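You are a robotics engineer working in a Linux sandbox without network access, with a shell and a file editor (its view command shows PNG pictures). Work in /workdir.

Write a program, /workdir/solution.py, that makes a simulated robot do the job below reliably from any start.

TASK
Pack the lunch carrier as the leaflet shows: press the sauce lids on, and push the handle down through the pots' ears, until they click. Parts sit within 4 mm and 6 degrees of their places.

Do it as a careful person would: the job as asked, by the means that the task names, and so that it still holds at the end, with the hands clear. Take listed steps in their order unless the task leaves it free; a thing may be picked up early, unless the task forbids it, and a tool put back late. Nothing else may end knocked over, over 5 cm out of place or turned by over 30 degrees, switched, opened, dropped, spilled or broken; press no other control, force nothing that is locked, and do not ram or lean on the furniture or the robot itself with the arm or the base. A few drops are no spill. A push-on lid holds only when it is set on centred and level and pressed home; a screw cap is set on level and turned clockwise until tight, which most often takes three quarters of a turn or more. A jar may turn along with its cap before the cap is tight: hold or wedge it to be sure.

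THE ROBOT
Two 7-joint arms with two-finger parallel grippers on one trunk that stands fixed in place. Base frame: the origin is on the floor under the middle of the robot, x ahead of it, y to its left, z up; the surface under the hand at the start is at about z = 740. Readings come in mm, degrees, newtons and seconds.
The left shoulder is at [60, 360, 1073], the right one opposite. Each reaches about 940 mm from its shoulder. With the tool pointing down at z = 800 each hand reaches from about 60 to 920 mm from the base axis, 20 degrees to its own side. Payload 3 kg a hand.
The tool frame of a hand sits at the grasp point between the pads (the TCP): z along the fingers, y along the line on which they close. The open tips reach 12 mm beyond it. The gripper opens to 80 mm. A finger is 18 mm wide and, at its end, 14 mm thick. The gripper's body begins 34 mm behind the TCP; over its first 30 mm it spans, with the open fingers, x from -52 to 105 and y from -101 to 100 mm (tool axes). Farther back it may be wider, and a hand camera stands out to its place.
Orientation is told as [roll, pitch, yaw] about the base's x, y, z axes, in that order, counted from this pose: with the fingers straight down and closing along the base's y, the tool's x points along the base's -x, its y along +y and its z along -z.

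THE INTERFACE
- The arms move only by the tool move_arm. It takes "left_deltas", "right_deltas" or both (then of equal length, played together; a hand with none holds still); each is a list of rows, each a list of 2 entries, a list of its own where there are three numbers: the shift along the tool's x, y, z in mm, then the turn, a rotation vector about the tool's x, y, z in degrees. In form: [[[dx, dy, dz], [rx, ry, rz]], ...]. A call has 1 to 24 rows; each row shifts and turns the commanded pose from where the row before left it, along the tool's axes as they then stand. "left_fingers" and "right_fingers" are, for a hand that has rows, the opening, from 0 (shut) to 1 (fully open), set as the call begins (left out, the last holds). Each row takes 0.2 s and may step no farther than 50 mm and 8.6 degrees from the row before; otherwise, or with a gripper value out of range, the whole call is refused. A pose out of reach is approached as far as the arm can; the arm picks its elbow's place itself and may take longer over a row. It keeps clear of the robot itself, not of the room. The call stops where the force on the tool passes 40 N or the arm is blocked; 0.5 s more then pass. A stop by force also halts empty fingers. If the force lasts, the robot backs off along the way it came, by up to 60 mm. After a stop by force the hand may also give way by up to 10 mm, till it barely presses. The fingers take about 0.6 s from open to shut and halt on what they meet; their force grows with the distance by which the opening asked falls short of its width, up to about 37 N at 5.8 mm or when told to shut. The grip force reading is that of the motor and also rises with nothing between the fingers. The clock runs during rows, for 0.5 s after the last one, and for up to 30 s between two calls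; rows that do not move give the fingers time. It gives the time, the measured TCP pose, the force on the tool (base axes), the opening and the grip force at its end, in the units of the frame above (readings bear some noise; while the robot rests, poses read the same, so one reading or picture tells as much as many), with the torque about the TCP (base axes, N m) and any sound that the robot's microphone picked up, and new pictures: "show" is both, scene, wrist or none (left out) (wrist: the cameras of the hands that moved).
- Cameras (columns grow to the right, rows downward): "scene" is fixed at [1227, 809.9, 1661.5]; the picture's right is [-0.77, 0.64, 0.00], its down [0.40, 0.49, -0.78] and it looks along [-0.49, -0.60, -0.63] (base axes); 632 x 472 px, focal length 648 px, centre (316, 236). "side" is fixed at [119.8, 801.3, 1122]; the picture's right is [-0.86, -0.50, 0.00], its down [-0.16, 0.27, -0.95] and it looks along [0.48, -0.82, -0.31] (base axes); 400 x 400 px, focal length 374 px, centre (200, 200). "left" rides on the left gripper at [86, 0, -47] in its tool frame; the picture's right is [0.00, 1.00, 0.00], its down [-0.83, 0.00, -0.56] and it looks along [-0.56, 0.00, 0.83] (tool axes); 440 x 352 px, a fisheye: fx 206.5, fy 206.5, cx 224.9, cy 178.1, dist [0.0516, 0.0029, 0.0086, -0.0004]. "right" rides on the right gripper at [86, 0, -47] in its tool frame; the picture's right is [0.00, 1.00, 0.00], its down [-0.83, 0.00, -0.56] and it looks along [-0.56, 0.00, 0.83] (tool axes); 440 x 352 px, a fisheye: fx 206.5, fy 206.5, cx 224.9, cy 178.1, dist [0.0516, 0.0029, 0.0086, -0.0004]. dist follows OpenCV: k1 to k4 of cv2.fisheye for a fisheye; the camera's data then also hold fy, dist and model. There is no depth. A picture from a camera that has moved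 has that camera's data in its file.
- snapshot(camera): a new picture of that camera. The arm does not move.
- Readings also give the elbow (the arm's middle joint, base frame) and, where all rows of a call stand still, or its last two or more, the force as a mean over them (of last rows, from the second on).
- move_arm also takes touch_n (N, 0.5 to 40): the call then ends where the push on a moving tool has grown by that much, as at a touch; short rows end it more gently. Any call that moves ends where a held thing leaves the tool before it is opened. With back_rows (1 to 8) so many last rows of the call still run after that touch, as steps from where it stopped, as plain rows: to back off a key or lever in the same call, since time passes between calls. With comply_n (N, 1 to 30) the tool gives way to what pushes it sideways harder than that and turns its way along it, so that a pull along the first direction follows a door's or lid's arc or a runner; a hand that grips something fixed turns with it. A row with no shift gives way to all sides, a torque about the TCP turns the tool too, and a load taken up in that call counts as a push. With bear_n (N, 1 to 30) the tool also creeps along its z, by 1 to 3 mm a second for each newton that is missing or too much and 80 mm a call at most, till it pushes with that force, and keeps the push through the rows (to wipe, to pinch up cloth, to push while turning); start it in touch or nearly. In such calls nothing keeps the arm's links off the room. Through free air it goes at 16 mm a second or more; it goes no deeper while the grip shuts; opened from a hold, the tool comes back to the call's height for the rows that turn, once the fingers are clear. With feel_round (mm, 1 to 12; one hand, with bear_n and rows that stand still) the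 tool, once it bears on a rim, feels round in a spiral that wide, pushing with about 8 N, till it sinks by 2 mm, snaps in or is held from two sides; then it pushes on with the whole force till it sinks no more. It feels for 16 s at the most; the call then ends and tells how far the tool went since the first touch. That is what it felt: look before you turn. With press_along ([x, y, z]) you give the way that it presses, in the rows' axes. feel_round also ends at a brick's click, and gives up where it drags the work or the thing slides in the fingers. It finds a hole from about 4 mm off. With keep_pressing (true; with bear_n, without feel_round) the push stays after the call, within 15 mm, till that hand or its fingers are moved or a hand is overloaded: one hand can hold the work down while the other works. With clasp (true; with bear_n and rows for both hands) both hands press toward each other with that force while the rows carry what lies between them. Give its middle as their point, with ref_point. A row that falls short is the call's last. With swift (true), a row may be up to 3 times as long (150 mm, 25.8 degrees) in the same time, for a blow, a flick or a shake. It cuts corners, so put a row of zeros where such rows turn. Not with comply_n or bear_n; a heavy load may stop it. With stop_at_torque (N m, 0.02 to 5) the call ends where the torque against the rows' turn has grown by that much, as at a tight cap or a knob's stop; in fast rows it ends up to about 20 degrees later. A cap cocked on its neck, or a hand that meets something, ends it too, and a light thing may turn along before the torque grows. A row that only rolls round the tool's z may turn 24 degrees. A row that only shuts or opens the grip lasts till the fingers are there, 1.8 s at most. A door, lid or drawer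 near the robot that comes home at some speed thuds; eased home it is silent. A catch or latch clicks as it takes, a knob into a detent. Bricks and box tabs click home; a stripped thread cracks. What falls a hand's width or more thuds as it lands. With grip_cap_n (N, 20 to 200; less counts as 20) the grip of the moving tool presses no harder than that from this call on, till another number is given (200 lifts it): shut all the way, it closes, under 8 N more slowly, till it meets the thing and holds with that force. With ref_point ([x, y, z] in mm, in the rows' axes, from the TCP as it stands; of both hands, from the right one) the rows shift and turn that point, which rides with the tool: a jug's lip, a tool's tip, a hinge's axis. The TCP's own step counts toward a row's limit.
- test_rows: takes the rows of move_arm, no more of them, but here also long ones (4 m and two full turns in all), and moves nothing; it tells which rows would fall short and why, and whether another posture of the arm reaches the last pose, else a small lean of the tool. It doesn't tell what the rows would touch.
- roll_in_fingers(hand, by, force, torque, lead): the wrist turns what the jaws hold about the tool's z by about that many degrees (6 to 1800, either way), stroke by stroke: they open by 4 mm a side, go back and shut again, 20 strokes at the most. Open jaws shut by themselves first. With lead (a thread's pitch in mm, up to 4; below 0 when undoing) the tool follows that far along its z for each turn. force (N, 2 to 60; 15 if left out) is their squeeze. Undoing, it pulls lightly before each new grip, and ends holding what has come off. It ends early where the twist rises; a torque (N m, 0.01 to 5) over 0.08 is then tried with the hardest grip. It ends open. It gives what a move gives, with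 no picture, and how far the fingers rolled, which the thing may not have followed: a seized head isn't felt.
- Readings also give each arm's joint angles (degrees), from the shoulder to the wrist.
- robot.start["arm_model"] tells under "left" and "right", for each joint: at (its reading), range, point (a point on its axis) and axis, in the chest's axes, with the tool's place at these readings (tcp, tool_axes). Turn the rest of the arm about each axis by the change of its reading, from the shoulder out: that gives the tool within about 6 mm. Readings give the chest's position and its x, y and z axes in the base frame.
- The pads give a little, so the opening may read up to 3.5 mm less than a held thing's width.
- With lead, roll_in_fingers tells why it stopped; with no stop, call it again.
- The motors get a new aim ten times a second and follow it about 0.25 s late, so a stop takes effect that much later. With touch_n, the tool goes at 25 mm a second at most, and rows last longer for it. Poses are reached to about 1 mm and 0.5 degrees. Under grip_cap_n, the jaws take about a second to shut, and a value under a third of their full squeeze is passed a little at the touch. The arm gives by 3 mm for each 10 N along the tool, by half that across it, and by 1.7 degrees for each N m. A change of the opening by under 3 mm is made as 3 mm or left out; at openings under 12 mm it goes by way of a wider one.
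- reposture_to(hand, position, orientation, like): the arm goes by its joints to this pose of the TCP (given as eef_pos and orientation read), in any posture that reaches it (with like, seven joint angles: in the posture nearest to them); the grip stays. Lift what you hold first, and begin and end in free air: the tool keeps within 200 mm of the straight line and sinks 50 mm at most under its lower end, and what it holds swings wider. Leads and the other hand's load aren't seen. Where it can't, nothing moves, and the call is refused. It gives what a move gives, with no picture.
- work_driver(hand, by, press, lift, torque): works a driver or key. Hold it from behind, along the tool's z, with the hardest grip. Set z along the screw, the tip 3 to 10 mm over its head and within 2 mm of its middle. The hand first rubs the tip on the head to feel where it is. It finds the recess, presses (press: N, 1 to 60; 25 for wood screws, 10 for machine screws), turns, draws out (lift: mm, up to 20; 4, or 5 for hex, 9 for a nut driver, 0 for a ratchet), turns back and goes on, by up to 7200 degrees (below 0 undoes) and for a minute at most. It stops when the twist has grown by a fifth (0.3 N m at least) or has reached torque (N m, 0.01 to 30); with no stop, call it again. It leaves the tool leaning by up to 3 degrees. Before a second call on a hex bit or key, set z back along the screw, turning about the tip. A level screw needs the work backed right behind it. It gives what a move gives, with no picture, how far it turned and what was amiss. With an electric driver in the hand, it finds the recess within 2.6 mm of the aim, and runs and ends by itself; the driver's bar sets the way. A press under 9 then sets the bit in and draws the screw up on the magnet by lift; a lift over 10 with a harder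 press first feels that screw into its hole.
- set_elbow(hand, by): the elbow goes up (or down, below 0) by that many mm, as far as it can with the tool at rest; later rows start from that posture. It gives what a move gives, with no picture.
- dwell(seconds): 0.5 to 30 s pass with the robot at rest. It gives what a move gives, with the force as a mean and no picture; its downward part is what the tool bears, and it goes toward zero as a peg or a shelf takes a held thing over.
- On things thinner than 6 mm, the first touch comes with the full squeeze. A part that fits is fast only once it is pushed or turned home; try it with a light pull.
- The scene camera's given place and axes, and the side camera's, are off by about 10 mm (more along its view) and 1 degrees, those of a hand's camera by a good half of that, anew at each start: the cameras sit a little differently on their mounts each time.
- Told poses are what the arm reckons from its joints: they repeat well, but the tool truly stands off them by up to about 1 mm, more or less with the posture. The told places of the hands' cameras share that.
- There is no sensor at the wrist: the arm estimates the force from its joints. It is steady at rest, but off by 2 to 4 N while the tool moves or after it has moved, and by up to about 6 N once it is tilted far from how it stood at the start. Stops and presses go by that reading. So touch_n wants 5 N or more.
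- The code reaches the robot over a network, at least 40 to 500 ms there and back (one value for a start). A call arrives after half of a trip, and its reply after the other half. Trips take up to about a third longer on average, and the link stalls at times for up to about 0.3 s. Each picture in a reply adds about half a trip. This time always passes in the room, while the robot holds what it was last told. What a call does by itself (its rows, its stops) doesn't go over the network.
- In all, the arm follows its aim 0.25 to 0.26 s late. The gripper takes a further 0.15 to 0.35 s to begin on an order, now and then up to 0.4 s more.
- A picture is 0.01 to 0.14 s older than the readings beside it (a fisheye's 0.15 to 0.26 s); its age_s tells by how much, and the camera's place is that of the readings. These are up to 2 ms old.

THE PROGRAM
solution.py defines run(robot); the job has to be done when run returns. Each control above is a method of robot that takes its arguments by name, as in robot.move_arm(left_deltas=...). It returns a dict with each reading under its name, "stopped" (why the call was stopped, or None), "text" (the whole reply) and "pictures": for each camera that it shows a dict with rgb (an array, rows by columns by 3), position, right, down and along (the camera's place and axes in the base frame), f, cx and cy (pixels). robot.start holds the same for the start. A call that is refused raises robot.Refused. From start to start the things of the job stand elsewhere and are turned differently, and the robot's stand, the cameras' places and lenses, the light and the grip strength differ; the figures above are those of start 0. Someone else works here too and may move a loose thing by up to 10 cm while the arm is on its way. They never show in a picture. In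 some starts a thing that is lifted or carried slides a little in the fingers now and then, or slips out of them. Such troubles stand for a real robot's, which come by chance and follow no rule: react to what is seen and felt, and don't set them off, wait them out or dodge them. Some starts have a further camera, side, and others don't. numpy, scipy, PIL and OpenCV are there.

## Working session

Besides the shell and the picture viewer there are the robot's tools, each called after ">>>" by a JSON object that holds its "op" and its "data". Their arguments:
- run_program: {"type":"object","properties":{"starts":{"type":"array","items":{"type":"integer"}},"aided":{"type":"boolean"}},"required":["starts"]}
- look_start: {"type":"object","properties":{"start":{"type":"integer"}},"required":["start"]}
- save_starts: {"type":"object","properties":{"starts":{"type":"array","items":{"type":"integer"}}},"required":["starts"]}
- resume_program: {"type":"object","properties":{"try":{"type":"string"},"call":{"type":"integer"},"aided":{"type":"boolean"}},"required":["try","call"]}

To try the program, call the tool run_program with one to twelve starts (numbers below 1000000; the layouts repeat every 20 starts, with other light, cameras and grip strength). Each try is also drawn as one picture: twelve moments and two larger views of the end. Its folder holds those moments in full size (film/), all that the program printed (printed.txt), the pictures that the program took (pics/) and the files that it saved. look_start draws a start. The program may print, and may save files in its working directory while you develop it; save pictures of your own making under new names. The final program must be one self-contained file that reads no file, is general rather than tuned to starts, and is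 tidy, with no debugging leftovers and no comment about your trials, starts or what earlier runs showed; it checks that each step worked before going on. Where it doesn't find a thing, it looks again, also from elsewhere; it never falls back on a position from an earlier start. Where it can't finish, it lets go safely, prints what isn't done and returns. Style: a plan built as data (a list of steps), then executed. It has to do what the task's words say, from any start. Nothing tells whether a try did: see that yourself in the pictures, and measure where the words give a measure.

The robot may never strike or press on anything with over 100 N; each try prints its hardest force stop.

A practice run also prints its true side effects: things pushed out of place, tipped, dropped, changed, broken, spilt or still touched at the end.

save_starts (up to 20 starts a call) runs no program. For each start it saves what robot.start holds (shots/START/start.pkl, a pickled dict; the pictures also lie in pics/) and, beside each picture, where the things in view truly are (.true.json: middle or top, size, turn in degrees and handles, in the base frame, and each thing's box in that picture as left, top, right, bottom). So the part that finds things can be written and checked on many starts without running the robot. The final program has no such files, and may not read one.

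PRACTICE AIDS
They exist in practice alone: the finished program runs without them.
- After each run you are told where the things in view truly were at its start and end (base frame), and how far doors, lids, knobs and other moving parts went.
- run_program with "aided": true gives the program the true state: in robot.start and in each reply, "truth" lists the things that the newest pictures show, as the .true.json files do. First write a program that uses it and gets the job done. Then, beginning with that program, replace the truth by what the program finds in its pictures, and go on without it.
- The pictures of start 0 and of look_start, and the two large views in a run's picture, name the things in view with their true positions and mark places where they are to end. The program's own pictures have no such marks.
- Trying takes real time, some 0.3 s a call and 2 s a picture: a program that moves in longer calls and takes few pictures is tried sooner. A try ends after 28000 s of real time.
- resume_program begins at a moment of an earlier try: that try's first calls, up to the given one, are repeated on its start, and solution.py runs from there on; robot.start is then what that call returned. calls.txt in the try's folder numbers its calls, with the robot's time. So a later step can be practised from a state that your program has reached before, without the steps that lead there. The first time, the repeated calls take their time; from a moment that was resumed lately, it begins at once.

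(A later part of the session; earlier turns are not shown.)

```bash
cd /workdir/dev; cat src/50_hand*
```

```text
# ---------------------------------------------------------------- arms

class Mishap(Exception):
    """Something did not go as planned."""


def gripper(gap):
    """Points on the outside of the fingers and the hand's body, in the tool's frame."""
    points = []
    for z in (12, 3, -5, -10, -15, -21, -30):
        wide, thick = np.interp(-z, (5, 21), (9, 10.5)), np.interp(-z, (5, 21), (14, 26.5))
        steps = np.linspace(0, 1, 5 if z == 12 else 3)
        points += [((2 * x - 1) * wide, side * (gap / 2 + y * thick), z)
                   for x, y, side in itertools.product(steps, steps, (1, -1))]
    for z, count in ((-32, 11), (-65, 5), (-120, 5)):
        points += itertools.product(np.linspace(-52, 35, count // 2 + 1), np.linspace(-100, 100, count), [z])
        points += itertools.product((58, 82, 105), (-25, 0, 25), [z])
    return vec(*points)


def crowding(points, blocks):
    """For each set of points: 0 in free air, more near the blocks, infinite where they touch."""
    low, high = points.min((0, 1)), points.max((0, 1))
    cost = np.zeros(len(points))
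    for block in blocks:
        if block.distance((low + high) / 2) < length(high - low) / 2 + 15:
            room = block.distance(points).min(-1)
            cost += np.where(room > 0.2, 30 * np.exp(-np.abs(room) / 3), np.inf)
    return cost


class Link:
    """The robot, with its latest reply and whether a click has been heard."""

    def __init__(self, robot):
        self.robot, self.reply, self.clicked = robot, robot.start, False

    def move_arm(self, **arguments):
        try:
            self.reply = self.robot.move_arm(**arguments)
        except self.robot.Refused as refusal:
            raise Mishap(f"a move was refused: {refusal}") from refusal
        self.clicked |= any(sound in str(self.reply.get("heard")) for sound in ("snap", "click"))
        return self.reply["stopped"]


class Hand:
    """One arm with its gripper and camera, moved by absolute poses."""

    STILL = [[0.0, 0.0, 0.0], [0.0, 0.0, 0.0]]

    def __init__(self, link, name):
        self.link, self.name = link, name
        self.side = 1 if name == "left" else -1
        self.shoulder = vec(*link.reply["chest position"]) + (60, 360 * self.side, 0)
        self.parking = Pose((480, 520 * self.side, 1040), attitude())
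        self.lens = Lens()
        self.aim = self.pose                 # the commanded pose, from which the next rows count
        self.load, self.held = None, None    # the thing in the fingers and its pose in the tool's frame
        self.view = None                     # the latest one

    def reading(self, key):
        return self.link.reply[f"{self.name}_{key}"]

    @property
    def pose(self):
        return Pose(self.reading("eef_pos"), attitude(*self.reading("orientation")[::-1]))

    @property
    def gap(self):
        return self.reading("finger_gap")

    def holds(self, kind):
        return abs(self.gap - kind.width) < min(0.6 * kind.width, 6) and self.reading("grasp_force") > 8

    def points(self, gap=None):
        """Points on the gripper and its load, in the tool's frame."""
        load = [block.points for block in self.load.kind.blocks_at(self.held)] if self.load else []
        return np.concatenate([gripper(max(self.gap, gap or 0)), *load])

    def lean_and_twist(self, pose):
        """The tool's lean from straight down, its yaw, and how far that is from the wrist's middle."""
        lean = swing(-UP, pose.axis)
        middle = bearing(pose.place - self.shoulder) - 45 * self.side
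        twist = wrap(bearing(-(lean.T @ pose.axes)[:, 0]) - middle)
        return turn_of(lean), middle + twist, twist

    def strain(self, pose):
        """How awkward a pose is for the arm; infinite if it is out of reach."""
        flange = pose.place - 207 * pose.axis - self.shoulder
        stretch = length(flange - 88 * unit(flange - (flange @ pose.axis) * pose.axis))
        lean, _, twist = self.lean_and_twist(pose)
        if not (290 < stretch < 705 and abs(twist) < 150 and length(lean) < 62):
            return np.inf
        return 8 * (stretch / 700) ** 8 + 6 * (twist / 150) ** 4 + length(lean) / 8

    def effort(self, pose):
        """How hard it is to get to a pose from where the hand is."""
        spin = self.lean_and_twist(pose)[1] - self.lean_and_twist(self.pose)[1]
        return self.strain(pose) + apart(pose.place, self.pose.place) / 10 + abs(spin) / 10

    def between(self, start, end, shares):
        """Poses on the way from one pose to another, turning the way that the wrist can."""
        (lean0, yaw0, _), (lean1, yaw1, _) = self.lean_and_twist(start), self.lean_and_twist(end)
        return [Pose(start.place + s * (end.place - start.place),
                     turn(lean0 + s * (lean1 - lean0)) @ attitude(yaw0 + s * (yaw1 - yaw0))) for s in shares]

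    def rows(self, start, end, step):
        """Rows of at most `step` mm from one pose to another, easing in and out."""
        (lean0, yaw0, _), (lean1, yaw1, _) = self.lean_and_twist(start), self.lean_and_twist(end)
        spin = length(lean1 - lean0) + abs(yaw1 - yaw0)
        count = int(max(length(end.place - start.place) / step, spin / min(8.2, step / 2))) + 1
        shares = np.cumsum([0.3, 0.7] + [1] * (count - 1) + [0.7, 0.3] if count > 2 else [1] * count)
        poses = [start] + self.between(start, end, shares / shares[-1])
        changes = [before.inverse @ after for before, after in zip(poses, poses[1:])]
        return [[change.place.tolist(), turn_of(change.axes).tolist()] for change in changes]

    def move(self, *path, step=40.0, gap=None, rest=0, **options):
        """Goes through the poses of `path`; gives why it was stopped, or None."""
        path, stopped = [self.aim, *path], None
        rows = [row for start, end in zip(path, path[1:]) for row in self.rows(start, end, step)] + [self.STILL] * rest
        if gap is not None:
            options[f"{self.name}_fingers"] = float(np.clip(gap / 80, 0, 1))
        while rows and not stopped:
            stopped = self.link.move_arm(**{f"{self.name}_deltas": rows[:24]}, **options)
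            rows = rows[24:]
        off = path[-1].inverse @ self.pose
        strayed = stopped or length(off.place) > 2.5 or length(turn_of(off.axes)) > 1.5
        self.aim = path[-1].nudged(np.append(off.place, turn_of(off.axes)) * (1 if strayed else 0.15))
        return stopped

    def go(self, *path, **options):
        """A move through free air, which has to arrive."""
        stopped = self.move(*path, **options)
        if stopped or length(self.pose.place - path[-1].place) > 15:
            raise Mishap(f"the {self.name} hand did not arrive: {stopped or 'out of reach'}")

    def feel(self, pose, force=7, step=5.0):
        """Goes slowly toward a pose till it touches something; gives how far short it ends."""
        way = unit(pose.place - self.aim.place)
        self.move(pose, step=step, touch_n=force)
        return (pose.place - self.pose.place) @ way

    def fingers(self, gap, **options):
        self.move(gap=gap, rest=5, **options)

    def drift(self, force):
        """How far the tool gives way from its shoulder when it bears down with this force."""
        return 0.075 * force * unit((self.aim.place - self.shoulder) * (1, 1, 0))

    def press(self):
        """Bears down lightly, firmly and lightly again, holding the tool against its drift."""
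        self.move(rest=5, bear_n=6)
        self.move(self.aim.shifted(-self.drift(24)), rest=6, bear_n=24)
        self.move(self.aim.shifted(self.drift(18)), rest=3, bear_n=6)

    def backed(self, distance, pose=None):
        return (pose or self.aim) @ Pose((0, 0, -distance))

    def look(self):
        self.move(rest=1, show="wrist")
        self.view = View(self.link.reply["pictures"][self.name], self.pose, self.gap, self.lens)
        return self.view

    def grasp(self, thing, held):
        """Shuts the fingers on a thing that has this pose in the tool's frame."""
        self.fingers(0, grip_cap_n=thing.kind.squeeze)
        if not self.holds(thing.kind):
            raise Mishap(f"the fingers missed the {thing.kind.name}")
        self.load, self.held = thing, held

    def check_hold(self, view):
        """Finds how far the load has slid down in the fingers; gives what the view shows past it."""
        kind = self.load.kind
        if not self.holds(kind):
            raise Mishap(f"the {kind.name} has slipped")
        slides = []
        for z in (0, -6):
            pose, agreed = fit(kind.outline, self.held @ Pose(z * UP), [view.at(Pose())], (0.7, 0.7, 6, 0, 0, 0))
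            slides.append((agreed + z / 60, (self.held.inverse @ pose).place[2]))
        agreed, slide = max(slides)
        if agreed > SURE - 0.1 and slide < -2:
            self.held = self.held @ Pose(slide * UP)
        return view.behind(kind.blocks_at(self.pose @ self.held))
```

```bash
cd /workdir/dev; cat -n src/60_job.py | sed -n 1,260p
```

```text
     1	
     2	
     3	# ---------------------------------------------------------------- the job
     4	
     5	class Unfinished(Exception):
     6	    """The job can't go on."""
     7	
     8	
     9	@dataclass
    10	class Step:
    11	    """One picture of the leaflet: parts of one kind go to places that count from their holder."""
    12	
    13	    words: str
    14	    kind: Kind
    15	    holder: Kind
    16	    places: list
    17	    finish: object          # what is done with a part once it is set on
    18	    clicks: bool = False
    19	
    20	
    21	@dataclass
    22	class Route:
    23	    """How one hand takes a thing and where it sets it down."""
    24	
    25	    cost: float
    26	    hand: Hand
    27	    thing: Thing
    28	    grip: Pose
    29	    start: Pose
    30	    end: Pose
    31	    drop: float
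    32	
    33	
    34	# Each round of looks: the tool's x, its height, its pitch, and the y of each look for each hand.
    35	ROUNDS = [(620, 1010, 15, {"right": (-140, -360, -580), "left": (-20, 180, 380)}),
    36	          (540, 1000, 0, {"right": (-60, -240, -420, -600), "left": (60, 240, 420)}),
    37	          (720, 1000, -5, {"right": (-140, -320, -500, -680), "left": (60, 240, 420)})]
    38	# The sides from which a camera looks at the pots to find its seat: yaw, pitch, roll and distance.
    39	SIDES = [(60, 0, 0, 250), (0, 25, 0, 230), (0, 0, -25, 250), (0, -15, 0, 270), (-70, 0, 0, 250), (-140, 0, 0, 250)]
    40	# The sideways steps by which the way down is sought for a part that stands on an edge.
    41	ASIDES = [step * heading(way) for step in (2.2, 4) for way in (0, 180, 90, 270)]
    42	EYE, GAZE = vec(86, 0, -47), unit(vec(-0.56, 0, 0.83))
    43	
    44	
    45	class Job:
    46	    def __init__(self, robot):
    47	        self.link = Link(robot)
    48	        self.hands = [Hand(self.link, "right"), Hand(self.link, "left")]
    49	        self.scene = None
    50	
    51	    # ---- getting about
    52	
    53	    def clear_of_all(self, hand, poses, gap=None):
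    54	        points = np.array([pose @ hand.points(gap) for pose in poses])
    55	        return not self.scene or crowding(points, self.scene.blocks(hand.load)).max() < 0.3
    56	
    57	    def travel(self, hand, end, gap=None):
    58	        """Moves a hand to a pose, rising on the way no more than it must; the other hand parks first."""
    59	        for other in self.hands:
    60	            if other is not hand and end is not hand.parking and apart(other.pose.place, other.parking.place) > 30:
    61	                self.travel(other, other.parking)
    62	        start = hand.pose
    63	        for z in np.arange(min(start.place[2], end.place[2]), 1200, 15):
    64	            up, over = (pose.at_height(max(z, pose.place[2])) for pose in (start, end))
    65	            if self.clear_of_all(hand, hand.between(up, over, np.linspace(0, 1, 16)), gap):
    66	                break
    67	        hand.go(*[pose for pose, low in ((up, start), (over, end)) if pose.place[2] > low.place[2]], end, gap=gap)
    68	
    69	    def look_from(self, hand, pose, gap=None):
    70	        self.travel(hand, pose, gap)
    71	        return hand.look()
    72	
    73	    def look_down(self, place):
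    74	        """A view from straight over a place in the carrier, by the hand that gets there most easily."""
    75	        eye = vec(*place[:2], self.scene.top.pose.place[2] + 200)
    76	        poses = [Pose(eye - axes @ EYE, axes) for axes in (attitude(yaw, 18) for yaw in range(0, 360, 15))]
    77	        return self.look_from(*min(itertools.product(self.hands, poses), key=lambda choice: Hand.effort(*choice)))
    78	
    79	    # ---- finding things
    80	
    81	    def look_round(self, hand, x, z, pitch, ys):
    82	        return [self.look_from(hand, Pose((x, y, z), attitude(0, pitch)), 80) for y in ys[hand.name]]
    83	
    84	    def study_camera(self, hand):
    85	        """Finds the seat and colour balance of a hand's camera; gives the views that it took."""
    86	        for looks in ROUNDS:
    87	            views = self.look_round(hand, *looks)
    88	            hand.lens.balance(views)
    89	            pots = rough_pots(views)
    90	            if not pots:
    91	                continue
    92	            middle = np.mean([pose.place for pose in pots], 0) + 48 * UP
    93	            for yaw, pitch, roll, distance in SIDES:
    94	                axes = attitude(yaw * hand.side, pitch, roll * hand.side)
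    95	                hand.move(Pose(middle - axes @ (EYE + distance * GAZE), axes))
    96	                views.append(hand.look())
    97	            if calibrate(hand.lens, views):
    98	                return views
    99	        raise Unfinished(f"the {hand.name} hand's camera can't make out the pots")
   100	
   101	    def begin(self):
   102	        chart = Chart([view for hand in self.hands for view in self.study_camera(hand)])
   103	        board = next(chart.spots(BOARD_PATCH), None)
   104	        beyond = (spot for spot in chart.spots(LEAFLET_PATCH, TABLE) if board and spot.place[0] > board.place[0])
   105	        leaflet = next(beyond, None)
   106	        if not leaflet:
   107	            raise Unfinished("the board or the leaflet is not to be seen")
   108	        self.scene = Scene(board, leaflet)
   109	        self.scene.notice(chart)
   110	        if not self.scene.all(BLUE_POT):
   111	            self.survey(BLUE_POT)
   112	        self.scene.all(BLUE_POT)[0].packed = self.scene.all(BLUE_POT)[0].done = True
   113	
   114	    def survey(self, wanted, least_rounds=1):
   115	        """Looks over the table and the carrier anew, from ever other places, till all parts of a kind are found."""
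   116	        scene, views = self.scene, []
   117	        for rounds, looks in enumerate(ROUNDS, 1):
   118	            scene.things = [t for t in scene.things if t.done or not t.packed]
   119	            views += [view for hand in self.hands for view in self.look_round(hand, *looks)]
   120	            if wanted in CONTENTS:
   121	                scene.follow_carrier(views)
   122	            seen, above = scene.notice(Chart(views)), []
   123	            scene.things = [t for t in scene.things if t.packed or t in seen or t.kind is not wanted]
   124	            missing = wanted.count - len(scene.all(wanted))
   125	            if missing and wanted is not BLUE_POT:
   126	                above = [self.look_down(scene.top.pose @ vec(x, 0, 0)) for x in (45, -45)]
   127	                scene.things += itertools.islice(scene.strays(wanted, above), missing)
   128	            found = wanted is BLUE_POT or scene.follow_carrier(views + above)
   129	            if found and len(scene.all(wanted)) == wanted.count and rounds >= least_rounds:
   130	                return
   131	        if all(thing.done for thing in scene.all(wanted)):
   132	            raise Unfinished(f"a {wanted.name} is missing")
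   133	        if not found:
   134	            raise Unfinished("the carrier is not to be seen")
   135	
   136	    # ---- choosing how to move a thing
   137	
   138	    def options(self, thing, pose, gap, grip):
   139	        """For each hand: the cost of the best turning of a part at a pose, and that turning."""
   140	        poses, points, best = thing.kind.turnings(pose), gripper(gap), {}
   141	        tools = [pose @ grip for pose in poses]
   142	        crowded = crowding(np.array([tool @ points for tool in tools]), self.scene.blocks(thing))
   143	        for hand in self.hands:
   144	            costs = [cost + hand.strain(tool) if cost < np.inf else cost for cost, tool in zip(crowded, tools)]
   145	            best[hand] = min(costs), poses[np.argmin(costs)]
   146	        return best
   147	
   148	    def route(self, things, goal, drop, higher=0.0):
   149	        """The easiest way to bring one of the things to a goal with one grip, if there is one."""
   150	        routes = []
   151	        for grip in (grip.shifted(higher * UP) for grip in things[0].kind.grips):
   152	            puts = self.options(things[0], goal.shifted(drop * UP), things[0].kind.width + 5, grip)
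   153	            for thing in things:
   154	                for hand, (cost, start) in self.options(thing, thing.pose, thing.opening, grip).items():
   155	                    cost += puts[hand][0] + apart(hand.pose.place, start.place) / 100
   156	                    routes.append(Route(cost, hand, thing, grip, start, puts[hand][1].shifted(-drop * UP), drop))
   157	        best = min(routes, key=lambda route: route.cost)
   158	        return best if best.cost < np.inf else None
   159	
   160	    def relay(self, things, goal):
   161	        """A route to a free place from where one of the things can be brought to its goal."""
   162	        for thing in things:
   163	            places = sorted(self.scene.free_places(thing), key=lambda pose: max(
   164	                apart(pose.place, hand.shoulder) for hand in self.hands))
   165	            for place in places[:60:4]:
   166	                route = self.route([thing], place, 0)
   167	                if route and self.route([Thing(thing.kind, place)], goal, thing.kind.drop):
   168	                    return route
   169	        raise Mishap(f"no hand can get at a {things[0].kind.name}")
   170	
   171	    # ---- taking and setting down
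   172	
   173	    def close_in(self, route):
   174	        """Looks twice on the way down to a thing; gives the tool's pose to grip it, or None if it has moved."""
   175	        hand, thing, kind = route.hand, route.thing, route.thing.kind
   176	        views = [self.look_from(hand, (route.start @ route.grip).shifted(130 * UP), thing.opening)]
   177	        self.scene.notice(Chart(views, thing.pose.place, (140, 140)), clarity=0.65)
   178	        start = kind.aligned(thing.pose, route.start)
   179	        if apart(start.place, route.start.place) > 12:
   180	            return None
   181	        if measure(kind, start, views, kind.play)[1] < SURE:
   182	            raise Mishap(f"the {kind.name} is not where it was seen")
   183	        views.append(self.look_from(hand, hand.backed(40, start @ route.grip)))
   184	        free, agreed = measure(kind, start, views, kind.play)
   185	        spot = upright(start @ (kind.patch.height * UP), bearing(start.axis))
   186	        resting, agreed_resting = self.scene.examine(kind, spot, views)
   187	        if max(agreed, agreed_resting) < SURE:
   188	            raise Mishap(f"the {kind.name} can't be made out from near")
   189	        thing.pose = kind.aligned(free if agreed > agreed_resting + 0.15 else resting, start)
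   190	        tool = thing.pose @ route.grip
   191	        return tool if crowding(np.array([tool @ gripper(hand.gap)]), self.scene.blocks(thing))[0] < np.inf else None
   192	
   193	    def seize(self, route, tool):
   194	        hand, thing = route.hand, route.thing
   195	        hand.go(hand.backed(20, tool))
   196	        if hand.feel(tool) > 2.5:
   197	            raise Mishap(f"the fingers met something on their way to the {thing.kind.name}")
   198	        held = hand.pose.inverse @ thing.kind.aligned(thing.pose, route.start)
   199	        hand.grasp(thing, held.shifted((0, route.grip.inverse.place[1] - held.place[1], 0)))
   200	
   201	    def take(self, route):
   202	        """Grips a loose thing and lifts it; False if the route has to be planned anew."""
   203	        tool = self.close_in(route)
   204	        if tool:
   205	            self.seize(route, tool)
   206	            route.hand.go(route.hand.aim.shifted(25 * UP), step=12)
   207	        return bool(tool)
   208	
   209	    def lookout(self, hand, tool, holder):
   210	        """A pose near `tool`, pointing down, from which the camera sees the carrier past the load."""
   211	        view = hand.view.at(Pose()).behind(hand.load.kind.blocks_at(hand.held))
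   212	        lean, yaw, _ = hand.lean_and_twist(tool)
   213	        base = tool if length(lean) < 30 else Pose(tool.place, attitude(yaw))
   214	        outlines = [thing.pose @ thing.kind.outline[0].corners.mean(1) for thing in (self.scene.top, holder)]
   215	        ways = heading(np.arange(0, 360, 45))
   216	        shifts = [z * UP + out * way for z in (60, 100, 150) for out in (0, 50, 100, 150) for way in ways]
   217	
   218	        def cost(shift):
   219	            there = view.at(base.shifted(shift))
   220	            unseen = sum(max(0.2, 1 - there.sees(points).mean()) for points in outlines)
   221	            clarity = min(there.clarity(outlines[0]).min(), 0.7)
   222	            return 100 * unseen - 10 * clarity + length(shift) / 15 + hand.strain(there.hand_pose)
   223	
   224	        poses = (base.shifted(shift) for shift in sorted(shifts, key=cost))
   225	        return next((pose for pose in poses if self.clear_of_all(hand, [pose])), base.shifted(200 * UP))
   226	
   227	    def lower(self, hand, end, drop=0.0):
   228	        """Brings the load down to a pose, or by `drop` over it; gives how far short it stays."""
   229	        tool = (end @ hand.held.inverse).shifted(-hand.drift(0 if drop else 7))
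   230	        above = tool.shifted((20 + drop + 110 * (hand.load.kind is HANDLE and end.tilt < 45)) * UP)
   231	        self.travel(hand, above.shifted(25 * UP))
   232	        hand.go(above, step=15)
   233	        return hand.feel(tool.shifted((drop or -2) * UP), step=4) - (0 if drop else 2)
   234	
   235	    def work_down(self, hand, end, drop):
   236	        """Lowers the load, feeling sideways for the way where it stands on an edge; tells if it got down."""
   237	        tool, least, offset = end.shifted(drop * UP) @ hand.held.inverse, np.inf, np.zeros(3)
   238	        short = self.lower(hand, end, drop)
   239	        while short > hand.load.kind.slack:
   240	            if short < least - 10:
   241	                least, offsets = short, [offset + end.axes @ aside for aside in ASIDES]
   242	            if not offsets:
   243	                return False
   244	            offset, lifted = offsets.pop(0), hand.aim.shifted(4 * UP)
   245	            hand.go(lifted, tool.shifted(offset).at_height(lifted.place[2]), step=4)
   246	            short = hand.feel(tool.shifted(offset), step=4)
   247	        return True
   248	
   249	    def let_go(self, hand, end):
   250	        """Opens the fingers and draws back; the load sinks straight down to the height of `end`."""
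   251	        thing, hand.load = hand.load, None
   252	        thing.pose = Pose(hand.pose @ hand.held.place, end.axes).at_height(end.place[2])
   253	        hand.fingers(thing.kind.width + (5 if thing.kind.width > 10 else 11))
   254	        hand.go(hand.backed(45), step=15)
   255	
   256	    def set_aside(self, hand, end):
   257	        self.lower(hand, end)
   258	        hand.load.packed = False
   259	        self.let_go(hand, end)
   260	
```

```bash
cd /workdir/dev; cat -n src/60_job.py | sed -n 260,490p; cat devlog.py; cat stress.py
```

```text
   260	
   261	    def put_back(self, hand):
   262	        """Sets the load down on the nearest free place."""
   263	        thing, grip = hand.load, hand.held.inverse
   264	        places = sorted(self.scene.free_places(thing), key=lambda pose: apart(pose.place, thing.pose.place))
   265	        ends = (self.options(thing, place, hand.gap + 11, grip)[hand] for place in places)
   266	        self.set_aside(hand, next((end for cost, end in ends if cost < np.inf), thing.pose))
   267	
   268	    def set_on(self, route, holder, place):
   269	        """Sets the load on its place, as measured just before."""
   270	        hand, kind, end = route.hand, route.thing.kind, route.end
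   271	        for _ in range(3):
   272	            before, views = self.scene.top.pose, []
   273	            lookout = self.lookout(hand, end @ hand.held.inverse, holder)
   274	            for pose in (lookout, lookout.shifted(70 * UP)):
   275	                views.append(hand.check_hold(self.look_from(hand, pose)))
   276	                self.scene.shift_carrier(before @ self.scene.top.pose.inverse)
   277	                found = self.scene.follow_carrier(views, turning=len(views) > 1)
   278	                if found and apart(self.scene.top.pose.place, before.place) < 3:
   279	                    break
   280	            if not found:
   281	                raise Mishap("the carrier is not where it was seen")
   282	            if holder.kind is CUP:
   283	                pose, agreed = fit(CUP.outline, holder.pose, views, (1, 1, 0, 0, 0, 0))
   284	                holder.pose = pose if agreed > SURE else holder.pose
   285	            end = kind.aligned(holder.pose @ place, self.scene.top.pose @ before.inverse @ end)
   286	            if apart(self.scene.top.pose.place, before.place) > 15:
   287	                continue
   288	            if self.work_down(hand, end, route.drop):
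   289	                self.let_go(hand, end)
   290	                route.thing.packed = True
   291	                return
   292	        raise Mishap(f"the {kind.name} does not go down to its place")
   293	
   294	    # ---- checking and pressing
   295	
   296	    def align_cameras(self, error):
   297	        """Takes up a part of the gap between where a hand left a thing and where it is then seen."""
   298	        change = -0.3 * np.clip(error, -1.5, 1.5) * (1, 1, 0)
   299	        for hand in self.hands:
   300	            hand.lens.shift += change
   301	        self.scene.shift_carrier(Pose(change))
   302	
   303	    def inspect(self, thing, holder, place):
   304	        """Measures a packed thing from straight above; gives by how many mm and degrees it is off its place."""
   305	        kind, view = thing.kind, self.look_down(thing.pose.place)
   306	        if thing is not self.scene.top:
   307	            self.scene.follow_carrier([view])
   308	        left_at = thing.pose
   309	        thing.pose, agreed = fit(kind.outline + list(kind.crown), left_at, [view], (4, 4, 0, 0, 0, 0))
   310	        if agreed < SURE:
   311	            raise Mishap(f"the {kind.name} is not where it was set")
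   312	        if kind.wall:
   313	            thing.pose = fit_yaw(kind.ridges, thing.pose, [view], 10)
   314	        self.align_cameras(thing.pose.place - left_at.place)
   315	        goal = holder.pose @ place
   316	        error = goal.inverse @ kind.aligned(thing.pose, goal)
   317	        return length(error.place), abs(error.yaw)
   318	
   319	    def nudge(self, route):
   320	        """Grips a thing that lies amiss in the carrier and moves it to its place; a short way it barely lifts it."""
   321	        hand, thing, tool = route.hand, route.thing, route.start @ route.grip
   322	        self.travel(hand, hand.backed(45, tool), thing.opening)
   323	        self.seize(route, tool)
   324	        if length(route.end.place - route.start.place) < 10:
   325	            tool = thing.kind.aligned(route.end, route.start) @ hand.held.inverse
   326	            hand.go(hand.aim.shifted(3 * UP), tool.shifted(3 * UP), step=4)
   327	            hand.feel(tool)
   328	        else:
   329	            hand.go(hand.aim.shifted(25 * UP), step=12)
   330	            self.lower(hand, route.end, route.drop)
   331	        self.let_go(hand, route.end)
   332	
   333	    def settle(self, thing, holder, place, tolerance=4.0):
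   334	        """Sees that a packed thing sits well within its tolerance, and nudges it if not."""
   335	        kind = thing.kind
   336	        for nudges_left in (2, 1, 0):
   337	            off, turned = self.inspect(thing, holder, place)
   338	            if not nudges_left or (off < kind.near and turned < 2.5):
   339	                break
   340	            shallow = max(kind.drop - 3.5, 0)
   341	            routes = (self.route([thing], holder.pose @ place, kind.drop - higher, higher) for higher in (0, shallow))
   342	            route = next(filter(None, routes), None)
   343	            if not route:
   344	                break
   345	            self.nudge(route)
   346	        if off > tolerance or turned > 6:
   347	            raise Mishap(f"the {kind.name} sits {off:.0f} mm and {turned:.0f} degrees off its place")
   348	
   349	    def over(self, thing, grip, gap):
   350	        """Brings the hand that gets there most easily to just over a grip on a packed thing."""
   351	        options = self.options(thing, thing.pose, gap, grip)
   352	        hand = min(self.hands, key=lambda hand: options[hand][0] + apart(hand.pose.place, thing.pose.place) / 20)
   353	        tool = options[hand][1] @ grip
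   354	        self.travel(hand, hand.backed(45, tool), gap)
   355	        hand.go(hand.backed(8, tool), step=15)
   356	        return hand, tool
   357	
   358	    def press_lid(self, lid, cup, place):
   359	        """Presses a lid with shut fingers; one that is perched on the rim is rubbed round till it drops on."""
   360	        if not self.link.clicked:
   361	            self.settle(lid, cup, place, tolerance=9)
   362	        hand, _ = self.over(lid, Pose(20 * UP, attitude()), 0)
   363	        hand.press()
   364	        for circle in (2, 3.5):
   365	            if not self.link.clicked:
   366	                middle = Pose(cup.pose.place, hand.aim.axes).at_height(hand.aim.place[2])
   367	                lap = [middle.shifted(circle * way) for way in heading(np.arange(0, 361, 30))]
   368	                hand.move(*lap, middle, step=4, bear_n=8)
   369	                hand.press()
   370	        lid.pose = cup.pose @ place if self.link.clicked else lid.pose
   371	        hand.go(hand.backed(50), step=15)
   372	
   373	    def press_handle(self, handle, pot, place):
   374	        """Takes the handle by its bar, which centres it, and presses; where it doesn't catch, again a little aside."""
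   375	        handle.pose = pot.pose @ place
   376	        hand, tool = self.over(handle, Pose(3 * UP, attitude()), 40)
   377	        hand.feel(tool)
   378	        hand.fingers(0, grip_cap_n=200)
   379	        if hand.gap < 8:
   380	            raise Mishap("the fingers missed the handle's bar")
   381	        hand.press()
   382	        for aside in ASIDES:
   383	            if not self.link.clicked:
   384	                hand.move(hand.aim.shifted(6 * UP), tool.shifted(pot.pose.axes @ aside + 6 * UP), step=4)
   385	                hand.press()
   386	        hand.fingers(40)
   387	        hand.go(hand.backed(60), step=15)
   388	
   389	    # ---- the steps
   390	
   391	    def vacancies(self, step):
   392	        filled = [thing.pose.place for thing in self.scene.all(step.kind) if thing.done]
   393	        return [(holder, place) for holder in self.scene.all(step.holder) for place in step.places
   394	                if all(apart(holder.pose @ place.place, there) > 15 for there in filled)]
   395	
   396	    def bring(self, things, holder, place):
   397	        """Brings one of the loose things to a place or, if no hand can, nearer to it."""
   398	        route = self.route(things, holder.pose @ place, things[0].kind.drop)
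   399	        if not route:
   400	            route = self.relay(things, holder.pose @ place)
   401	            if self.take(route):
   402	                self.set_aside(route.hand, route.end)
   403	        elif self.take(route):
   404	            if route.thing.pose.tilt > route.thing.kind.askew:
   405	                self.put_back(route.hand)
   406	            else:
   407	                self.set_on(route, holder, place)
   408	
   409	    def pack_one(self, step):
   410	        """Gets one more part into its place; one that is in the carrier already comes first."""
   411	        things, vacancies = [thing for thing in self.scene.all(step.kind) if not thing.done], self.vacancies(step)
   412	        if not things:
   413	            raise Mishap(f"no loose {step.kind.name} is known")
   414	        if not any(thing.packed for thing in things):
   415	            self.bring(things, *vacancies[0])
   416	        for thing in [thing for thing in things if thing.packed][:1]:
   417	            step.finish(self, thing, *min(vacancies, key=lambda v: apart(v[0].pose @ v[1].place, thing.pose.place)))
   418	            if step.clicks and not self.link.clicked:
   419	                raise Mishap(f"the {step.kind.name} did not click")
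   420	            thing.done, self.link.clicked = True, False
   421	
   422	    def free_hands(self):
   423	        """Sets down what a hand still holds and draws both hands back."""
   424	        for hand in self.hands:
   425	            if hand.load and hand.holds(hand.load.kind):
   426	                self.put_back(hand)
   427	            hand.load = None
   428	            if hand.pose.place[2] < 970:
   429	                hand.fingers(hand.gap + 6)
   430	                hand.move(hand.backed(45), step=15)
   431	
   432	    def carry_out(self, step):
   433	        """Packs all parts of a step; the more mishaps in a row, the more thoroughly it looks round before going on."""
   434	        mishaps, tries_left = [], 2 * step.kind.count + 8
   435	        while self.vacancies(step):
   436	            if not tries_left:
   437	                raise Unfinished(mishaps[-1] if mishaps else "it does not stay in its place")
   438	            tries_left -= 1
   439	            try:
   440	                if mishaps:
   441	                    self.free_hands()
   442	                    self.survey(step.kind, len(mishaps))
   443	                self.pack_one(step)
   444	                mishaps = []
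   445	            except Mishap as mishap:
   446	                mishaps.append(mishap)
   447	                print(f"{step.words}: {mishap}")
   448	
   449	    def finish(self):
   450	        try:
   451	            self.free_hands()
   452	            for hand in self.hands:
   453	                self.travel(hand, hand.parking)
   454	        except Mishap as mishap:
   455	            print(f"The hands could not be cleared: {mishap}")
   456	
   457	
   458	QUARTERS = [Pose((x, y, 4.5)) for x in (27, -27) for y in (27, -27)]
   459	HALVES = [Pose((x, 0, 4.5)) for x in (30, -30)]
   460	PLAN = [
   461	    Step("a potato into each quarter of the blue pot", POTATO, BLUE_POT, QUARTERS, Job.settle),
   462	    Step("the yellow pot onto the blue one", YELLOW_POT, BLUE_POT, [Pose(STOREY * UP)], Job.settle),
   463	    Step("a corn slice into each quarter of the yellow pot", CORN, YELLOW_POT, QUARTERS, Job.settle),
   464	    Step("the green pot onto the yellow one", GREEN_POT, BLUE_POT, [Pose(2 * STOREY * UP)], Job.settle),
   465	    Step("a sauce cup into each ring of the green pot", CUP, GREEN_POT, HALVES, Job.settle),
   466	    Step("a lid pressed onto each sauce cup", SAUCE_LID, CUP, [Pose(25 * UP)], Job.press_lid, clicks=True),
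   467	    Step("the red lid onto the green pot", RED_LID, BLUE_POT, [Pose(3 * STOREY * UP)], Job.settle),
   468	    Step("the handle pushed through the ears", HANDLE, BLUE_POT, [Pose(196.4 * UP)], Job.press_handle, clicks=True),
   469	]
   470	
   471	
   472	def run(robot):
   473	    job, left = Job(robot), list(PLAN)
   474	    try:
   475	        job.begin()
   476	        while left:
   477	            job.carry_out(left[0])
   478	            left.pop(0)
   479	    except (Mishap, Unfinished) as reason:
   480	        print(f"Not done: {'; '.join(step.words for step in left)}. Reason: {reason}.")
   481	    else:
   482	        print("The lunch carrier is packed.")
   483	    job.finish()


import pickle as _pk, time as _time
_LOG=open('log.txt','w')
def log(*a):
    np.set_printoptions(precision=1,suppress=True,linewidth=200)
    print(*a,file=_LOG,flush=True)
class _Rec:
    def __init__(s,robot):
        s.robot=robot; s.start=robot.start; s.Refused=robot.Refused; s.n=0; s.f=open('replies.pkl','wb'); s.dump('start',{},s.start)
    def dump(s,name,kw,r):
        q=dict(r)
        if q.get('pictures'): q['pictures']={c:{k:v for k,v in p.items() if k!='rgb'} for c,p in q['pictures'].items()}
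        _pk.dump((s.n,name,kw,q),s.f); s.f.flush()
    def __getattr__(s,name):
        def f(**o):
            s.n+=1
            try: r=getattr(s.robot,name)(**o)
            except s.Refused as e:
                log(f'   #{s.n} REFUSED',name,e); raise
            s.dump(name,o,r)
            extra=[l[:150] for l in r['text'].split('\n') if not l.startswith(('t:','chest','left_','right_')) and 'allow a turn' not in l]
            h='left' if 'left_deltas' in o or o.get('hand')=='left' else 'right'
            if h+'_eef_pos' in r and name!='snapshot':
                log(f"   #{s.n} {h[0]} t{r['t']:.0f} n{len(o.get(h+'_deltas',[]))}",'' if name=='move_arm' else name,{k.replace(h+'_',''):(round(v,2) if isinstance(v,float) else v) for k,v in o.items() if 'deltas' not in k} or '',r[h+'_eef_pos'],r[h+'_orientation'],'F',r[h+'_force'],'g',r[h+'_finger_gap'],r[h+'_grasp_force'],*(['J',np.round(r[h+'_joint angles']).astype(int)] if abs(r[h+'_orientation'][0])+abs(r[h+'_orientation'][1])>33 else []),*extra)
            else: log(f'   #{s.n}',name,*extra)
            return r
        return f
_run=run
def run(robot):
    t=_time.process_time()
    try: _run(_Rec(robot))
    finally: log('cpu',round(_time.process_time()-t,1))


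def _p(x):
    if isinstance(x,Pose):
        if x.axis[2]<-.3: a=Rotation.from_matrix(x.axes@FINGERS_DOWN).as_euler('xyz',degrees=True); return f'{np.round(x.place,1)}rpy{np.round(a)}'
        return f'{np.round(x.place,1)}y{x.yaw:.1f}t{x.tilt:.1f}'
    if isinstance(x,Thing): return x.kind.name+_p(x.pose)
    if isinstance(x,Route): return f'{x.hand.name} cost {x.cost:.0f} {_p(x.thing)} pick {_p(x.start@x.grip)} put {_p(x.end@x.grip)}'
    return str(x)
_TR={}
def _truth(link,kind,pose):
    nm={'blue pot':'blue','yellow pot':'yellow','green pot':'green','red lid':'red','potato':'potato','corn slice':'corn','sauce cup':'chilli','sauce lid':'cup lid'}.get(kind.name,'handle')
    c=pose@(UP*{'potato':16.4,'corn slice':13,'sauce cup':14,'sauce lid':4.5,'red lid':15.5}.get(kind.name,25))
    T=[t for t in link.reply.get('truth') or [] if nm in t['name']]
    if not T: return ''
    t=min(T,key=lambda t:length(vec(*t['centre'])-c))
    return f" | true-est {np.round(vec(*t['centre'])-c,1)} tilt {t['tilt']}"+(f" yaw {wrap(t['yaw']-pose.yaw,180):.1f}" if kind.wall else '')
def _wrap(cls,name,before=None,after=None):
    f=getattr(cls,name)
    def g(s,*a,**k):
        m=before(s,*a,**k) if before else None
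        if isinstance(m,str): log(m)
        r=f(s,*a,**k)
        if after: log(after(s,m,r,*a,**k))
        return r
    setattr(cls,name,g)
def _hold(s,m,r,view):
    k=s.load.kind; a=fit(k.outline,s.held,[view.at(Pose())],(.7,.7,3,0,0,0))[1]
    return f'HOLD {k.name} slide {(m.inverse@s.held).place[2]:.1f} agree {a:.2f} used {s.held is not m}'+_truth(s.link,k,s.pose@s.held)
def _check(s,m,r,t,h,p):
    g=h.pose@p; e=g.inverse@t.kind.aligned(t.pose,g); v=min(s.hands,key=lambda q:apart(q.pose.place,t.pose.place)).view
    a=fit(t.kind.outline+list(t.kind.crown),t.pose,[v],(.1,.1,0,0,0,0),(2,))[1]
    return f'CHECK {t.kind.name} err {_p(e)} agree {a:.2f} shift {np.round(s.hands[0].lens.shift[:2],1)}'+_truth(s.link,t.kind,t.pose)
_wrap(Job,'take',lambda s,r:'TAG take '+_p(r),lambda s,m,res,r:f'TOOK {res} {_p(r.thing)}'+_truth(s.link,r.thing.kind,r.thing.pose))
_wrap(Job,'set_on',lambda s,r,h,p:'TAG set '+r.thing.kind.name)
_wrap(Job,'set_aside',lambda s,h,e:'TAG aside '+_p(e))
_wrap(Hand,'check_hold',lambda s,v:s.held,_hold)
_wrap(Job,'nudge',lambda s,r:'TAG nudge '+_p(r),lambda *a:'NUDGED')
_wrap(Job,'lower',None,lambda s,m,r,h,e,*d:f'LOWER short {r:.1f} end {_p(e)} is {_p(h.pose@h.held)}')
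_wrap(Job,'work_down',lambda s,*a:s.link.robot.n,lambda s,m,r,h,e,d:f'THREAD {r} calls {s.link.robot.n-m} is {_p(h.pose@h.held)}')
_wrap(Job,'inspect',lambda s,t,*g:'TAG inspect '+t.kind.name,_check)
_wrap(Job,'survey',lambda s,k,*a:'TAG survey '+k.name,lambda s,m,r,k,*a:'SCENE '+' '.join(_p(t) for t in s.scene.things if not t.done))
_wrap(Job,'begin',lambda s:'TAG begin',lambda s,m,r:'SCENE '+' '.join(_p(t) for t in s.scene.things)+f' seats {[np.round(h.lens.seat,1) for h in s.hands]}')
_wrap(Hand,'press',lambda s:'TAG press',lambda s,m,r:f'PRESS {s.link.clicked} z {s.pose.place[2]:.1f}')
_wrap(Scene,'follow_carrier',lambda s,v,**k:s.top.pose,lambda s,m,r,v,**k:f'FOLLOW {r} {_p(s.top)} moved {np.round(s.top.pose.place-m.place,1)[:2]} {s.top.pose.yaw-m.yaw:.1f} agree {fit(s.top.kind.outline,s.top.pose,clearest(v,s.top.pose.place),(.1,.1,0,0,0,0),(2,))[1]:.2f}'+_truth(_JOB[0].link,s.top.kind,s.top.pose))
_JOB=[]
_wrap(Job,'__init__',lambda s,r:_JOB.append(s))
def _limit(s,*a):
    if s.link.reply['t']>1500: raise Unfinished('dev time limit')
_wrap(Job,'pack_one',_limit); _wrap(Job,'survey',_limit)
_print=print
def print(*a,**k):
    if 'file' not in k: _print('PRINT',*a,file=_LOG,flush=True)
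    _print(*a,**k)


def _save(s,*a):
    st=dict(lens=[(h.lens.seat,h.lens.gain) for h in s.hands],shift=s.hands[0].lens.shift,things=[(t.kind.name,t.pose.place,t.pose.axes,t.packed,t.done) for t in s.scene.things],
            blocks=[(b.top.place,b.top.axes) for b in (s.scene.board,s.scene.leaflet)])
    _pk.dump(st,open(f'state_{s.link.robot.n}.pkl','wb')); return f'STATE {s.link.robot.n}'
_wrap(Job,'pack_one',_save)
def _resume(path):
    def begin(s):
        st=_pk.load(open(path,'rb')); K={k.name:k for k in KINDS}
        for h,(a,b) in zip(s.hands,st['lens']): h.lens.seat,h.lens.gain,h.lens.shift=a,b,st.get('shift',np.zeros(3)).copy()
        s.scene=Scene(Pose(),Pose())
        s.scene.board.top,s.scene.leaflet.top=(Pose(*b) for b in st['blocks'])
        s.scene.things=[Thing(K[n],Pose(p,a),*k) for n,p,a,*k in st['things']]
    Job.begin=begin


import random as _r, os as _os
_RNG=_r.Random(_os.urandom(8)); _ARM=[]
_PLAN={}
for _k in _RNG.sample([YELLOW_POT,GREEN_POT,RED_LID,HANDLE],2): _PLAN[_k]=_RNG.choice([0,1,2,2,3])
for _k in _RNG.sample([CORN,CUP,SAUCE_LID,POTATO],2): _PLAN[_k]=_RNG.choice([0,0,0,1,2])
def _arm(s,r,h,p):
    if r.thing.kind in _PLAN and (r.thing.kind.count==1 or _RNG.random()<.6): _ARM[:]=[_PLAN.pop(r.thing.kind),r.hand]
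_wrap(Job,'set_on',_arm)
_mv=Link.move_arm
def _move(s,**k):
    if _ARM and _ARM[1].load and 'show' not in k:
        h=_ARM[1]; key=h.name+'_deltas'
        if key in k and h.name+'_fingers' not in k:
            _ARM[0]-=1
            if _ARM[0]<0:
                _ARM.clear(); rows=k[key]; i=_RNG.randrange(max(len(rows)-2,1))
                if i: _mv(s,**{key:rows[:i]})
                _mv(s,**{key:rows[i:i+4]+[Hand.STILL]*2,h.name+'_fingers':min((h.gap+5)/80,1)})
                log('DROPPED',h.load.kind.name,_p(h.pose@h.held))
                _mv(s,**{key:[Hand.STILL]*6,'show':'scene'})
                log('LANDED',[(t['name'],t['centre'],t['tilt']) for t in s.reply.get('truth') or [] if h.load.kind.name.split()[0 if h.load.kind is not SAUCE_LID else 1] in t['name']])
                _mv(s,**{key:[Hand.STILL]*4,h.name+'_fingers':0})
                return 'the held thing left the tool (staged)'
    return _mv(s,**k)
Link.move_arm=_move
```

```bash
cd /workdir/dev; cat mock.py; cat lg.sh; cat off.py; cat /tmp/ed.py
```

```text
# mock.py layouts : run the job on an ideal robot, with perception patched out
import sys,os,pickle,time,numpy as np, camlib
os.chdir('/tmp')
G={}; exec(compile(open('/workdir/solution.py').read(),'/workdir/solution.py','exec'),G); globals().update({k:v for k,v in G.items() if k not in('print','__name__')})
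NM={BLUE_POT:'blue',YELLOW_POT:'yellow',GREEN_POT:'green',RED_LID:'red',POTATO:'potato',CORN:'corn',CUP:'chilli',SAUCE_LID:'cup lid'}
PIC=pickle.load(open('/workdir/shots/0/start.pkl','rb'))['pictures']['right']
def scene_of(s):
    T=camlib.truth(s); y0=[t for t in T if 'yellow' in t['name']][0]['centre'][1]-175
    sc=Scene(Pose((600,y0,748)),upright((819,-42,740),2) if s==2 else Pose((830,y0,740)))
    for k,n in NM.items():
        for t in T:
            if n in t['name']:
                p=upright(vec(*t['centre'][:2],t['centre'][2]-t['size'][2]/2),0 if k.round else t['yaw'])
                if t['tilt'] and k is not POTATO:
                    c=vec(*t['centre']); st=4*np.eye(3); o=unit(sc.board.beside(c+st)-sc.board.beside(c-st)); R=turn(np.cross(UP,o)*t['tilt']); p=Pose(c-R[:,2]*t['size'][2]/2,R)
                if k is POTATO: p=Pose(vec(*t['centre'])-16.4*UP)
                sc.things.append(Thing(k,p,k is BLUE_POT,k is BLUE_POT))
    sc.things.append(Thing(HANDLE,Pose((681,y0-335,756),LYING))); return sc
class R:
    class Refused(Exception): pass
    def __init__(s):
        s.P={'left':Pose((480,520,1040),attitude()),'right':Pose((480,-520,1040),attitude())}; s.g={'left':80,'right':80}; s.t=0; s.n=0; s.start=s.rep(); s.worst=[]
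    def rep(s,**k):
        r={'t':s.t,'chest position':[0,0,1073],'stopped':None,'text':'','pictures':{},**k}
        for h,p in s.P.items():
            r[h+'_eef_pos']=p.place.tolist(); r[h+'_orientation']=Rotation.from_matrix(p.axes@FINGERS_DOWN).as_euler('xyz',degrees=True).round(2).tolist()
            r[h+'_finger_gap']=s.g[h]; r[h+'_grasp_force']=20; r[h+'_force']=[0,0,0]; r[h+'_joint angles']=[0]*7
            A=p.axes; r['pictures'][h]=dict(PIC,position=p@vec(86,0,-47),right=A@vec(0,1,0),down=A@vec(-.83,0,-.56),along=A@vec(-.56,0,.83))
        return r
    def move_arm(s,**k):
        h='left' if 'left_deltas' in k else 'right'; job=G['_JOB'][-1]; hand=job.hands[h=='left']; rows=k[h+'_deltas']; assert 0<len(rows)<=24
        if h+'_fingers' in k:
            s.g[h]=80*k[h+'_fingers']
            if s.g[h]==0 and 'grip_cap_n' in k: s.g[h]=14 if R.kind is None else R.kind.width
        for d,t in rows:
            assert length(vec(*d))<=50 and length(vec(*t))<=8.6,(d,t)
            s.P[h]=s.P[h]@Pose(d,turn(t))
            if hand.strain(s.P[h])==np.inf: s.worst.append(f'reach{s.P[h].place.round()}')
            if job.scene:
                pts=s.P[h]@gripper(s.g[h])
                for t in job.scene.things+[None]:
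                    if t is hand.load or (t and t.kind is R.kind): continue
                    d=min(b.distance(pts).min() for b in (t.blocks if t else job.scene.blocks()[:3]))
                    if d<-0.5: s.worst.append(f'hit {t.kind.name if t else "ground"} {d:.0f} with {R.kind and R.kind.name}')
        s.t+=0.2*len(rows)+1; s.n+=1
        return s.rep(**({'heard':'snap'} if 'bear_n' in k else {}))
G['fit']=lambda o,g,v,s,r=None:(g,.8); G['fit_yaw']=lambda r,p,v,w:p
Scene.notice=lambda s,*a,**k:list(s.things); Scene.examine=lambda s,k,spot,v:(spot,0.)
_t=Job.take
def take(s,r): R.kind=r.thing.kind; R.out.append(f'{R.kind.name[:2] if R.kind is not SAUCE_LID else "li"}{r.hand.name[0].upper()}{r.cost:.0f}/{180-r.grip.tilt:.0f}'); return _t(s,r)
Job.take=take
if __name__=='__main__':
  for s in map(int,sys.argv[1:]):
    def begin(j): j.scene=scene_of(s)
    Job.begin=begin; R.out=[]; R.kind=None; r=R(); t0=time.time(); G['run'](r)
    print(s,f'{time.time()-t0:.0f}s sim {r.t:.0f} calls {r.n}',' '.join(R.out),sorted(set(r.worst))[:6])
#!/bin/bash
# lg.sh run start : condensed log
grep -v '^   #' /workdir/runs/$1_start$2/log.txt | grep -v 'THREAD True calls [34] \|STATE\|TAG set\|TAG inspect\|SCENE\|FOLLOW True' | sed 's/  */ /g' | cut -c1-${3:-150}
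import glob, json, os, sys, pickle, numpy as np, cv2, time
import camlib, rec
src=''.join(open(f).read() for f in sorted(glob.glob('/workdir/dev/src/*.py')))
open('/tmp/sol_off.py','w').write(src)
exec(compile(src,'/tmp/sol_off.py','exec'),globals())
np.set_printoptions(precision=2,suppress=True,linewidth=200)
def canvas(v,sc=2): return cv2.resize(np.clip(v.rgb*v.lens.gain,0,255).astype(np.uint8),None,fx=sc,fy=sc,interpolation=cv2.INTER_CUBIC)
def dots(im,uv,col,sc=2,r=1):
    for p in np.asarray(uv).reshape(-1,2):
        if np.all(np.abs(p)<5000): cv2.circle(im,(int(round(((p[0]+.5)*sc-.5)*16)),int(round(((p[1]+.5)*sc-.5)*16))),int(r*16),col,-1,cv2.LINE_AA,4)
def montage(name,ims,cols):
    h=max(i.shape[0] for i in ims); w=max(i.shape[1] for i in ims)
    ims=[cv2.copyMakeBorder(i,0,h-i.shape[0],0,w-i.shape[1],cv2.BORDER_CONSTANT) for i in ims]
    while len(ims)%cols: ims.append(np.zeros_like(ims[0]))
    camlib.save(f'/workdir/v/{name}.png',np.vstack([np.hstack(ims[i:i+cols]) for i in range(0,len(ims),cols)]))
def plane(v,o,ex,ey,w,h,res,grid=10):
    gx,gy=np.meshgrid(np.arange(-w/2,w/2,res),np.arange(-h/2,h/2,res))
    im=np.clip(v.colours(np.asarray(o,float)+gx[...,None]*np.asarray(ex)+gy[...,None]*np.asarray(ey)),0,255).astype(np.uint8).copy()
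    if grid:
        for g in np.arange(-(w//2//grid)*grid,w/2+1,grid):
            for k in np.arange(-(h//2//grid)*grid,h/2+1,grid):
                cv2.circle(im,(int(round((g+w/2)/res)),int(round((k+h/2)/res))),2 if (g==0 or k==0) else 1,(0,255,255),-1)
    return im
def top(v,o,w,h,res,grid=10): return plane(v,o,[0,1,0],[1,0,0],w,h,res,grid)
def overlay(v,outline,pose,sc=2,crop=None,text=None,im=None):
    im=canvas(v,sc) if im is None else im; P=[]
    for s in outline:
        e=Edges(v,s,pose,2); uv=v.project(pose@e.points); P.append(uv)
        dots(im,uv[e.good],(0,255,0),sc,1); dots(im,uv[e.visible&~e.good],(255,0,255),sc,1)
    if crop:
        c=(np.concatenate(P).mean(0)*sc).astype(int); im=cv2.getRectSubPix(im,(crop,crop),(float(c[0]),float(c[1])))
    if text: cv2.putText(im,text,(3,14),0,.45,(255,255,0),1)
    return im
def rviews(run):
    R=rec.load(run); out={}
    for h in ('right','left'):
        L=Lens(); out[h]=[]
        for n,name,kw,r in R:
            if 'rgb' in (r.get('pictures') or {}).get(h,{}):
                ro,pi,ya=r[h+'_orientation']
                v=View(r['pictures'][h],Pose(r[h+'_eef_pos'],attitude(ya,pi,ro)),r[h+'_finger_gap'],L); v.tag=r['tag'] or 'start'; v.n=n; v.truth=r.get('truth'); v.hand=h; out[h].append(v)
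        if out[h]: L.balance(out[h][1:4] or out[h])
    return R[0][3].get('truth'),out
def seat(views,x):
    views[0].lens.seat=np.array(x)
    for v in views: v.reseat()
def tpose(t):
    return upright(vec(*t['centre'][:2],t['centre'][2]-t['size'][2]/2),t['yaw'])
def load(run,state=None):
    T,V=rviews(run); fs=sorted(glob.glob(f'/workdir/runs/{run}/state_*.pkl'),key=lambda f:int(f.split('_')[-1][:-4]))
    st=pickle.load(open(fs[0],'rb'))
    for h,(a,b) in zip(('right','left'),st['lens']): V[h][0].lens.gain=b; seat(V[h],a)
    return {v.n:v for h in V for v in V[h] if v.n}
def scene_at(run,n):
    fs=sorted(glob.glob(f'/workdir/runs/{run}/state_*.pkl'),key=lambda f:int(f.split('_')[-1][:-4]))
    st=pickle.load(open([f for f in fs if int(f.split('_')[-1][:-4])<=n][-1],'rb')); K={k.name:k for k in KINDS}
    s=Scene(Pose(),Pose()); s.board.top,s.leaflet.top=(Pose(*b) for b in st['blocks'])
    s.things=[Thing(K[n],Pose(p,a),*k) for n,p,a,*k in st['things']]; return s
def sub(f,a,b):
    f='/workdir/dev/'+f; s=open(f).read(); assert s.count(a)==1,(f,a,s.count(a)); open(f,'w').write(s.replace(a,b))
```

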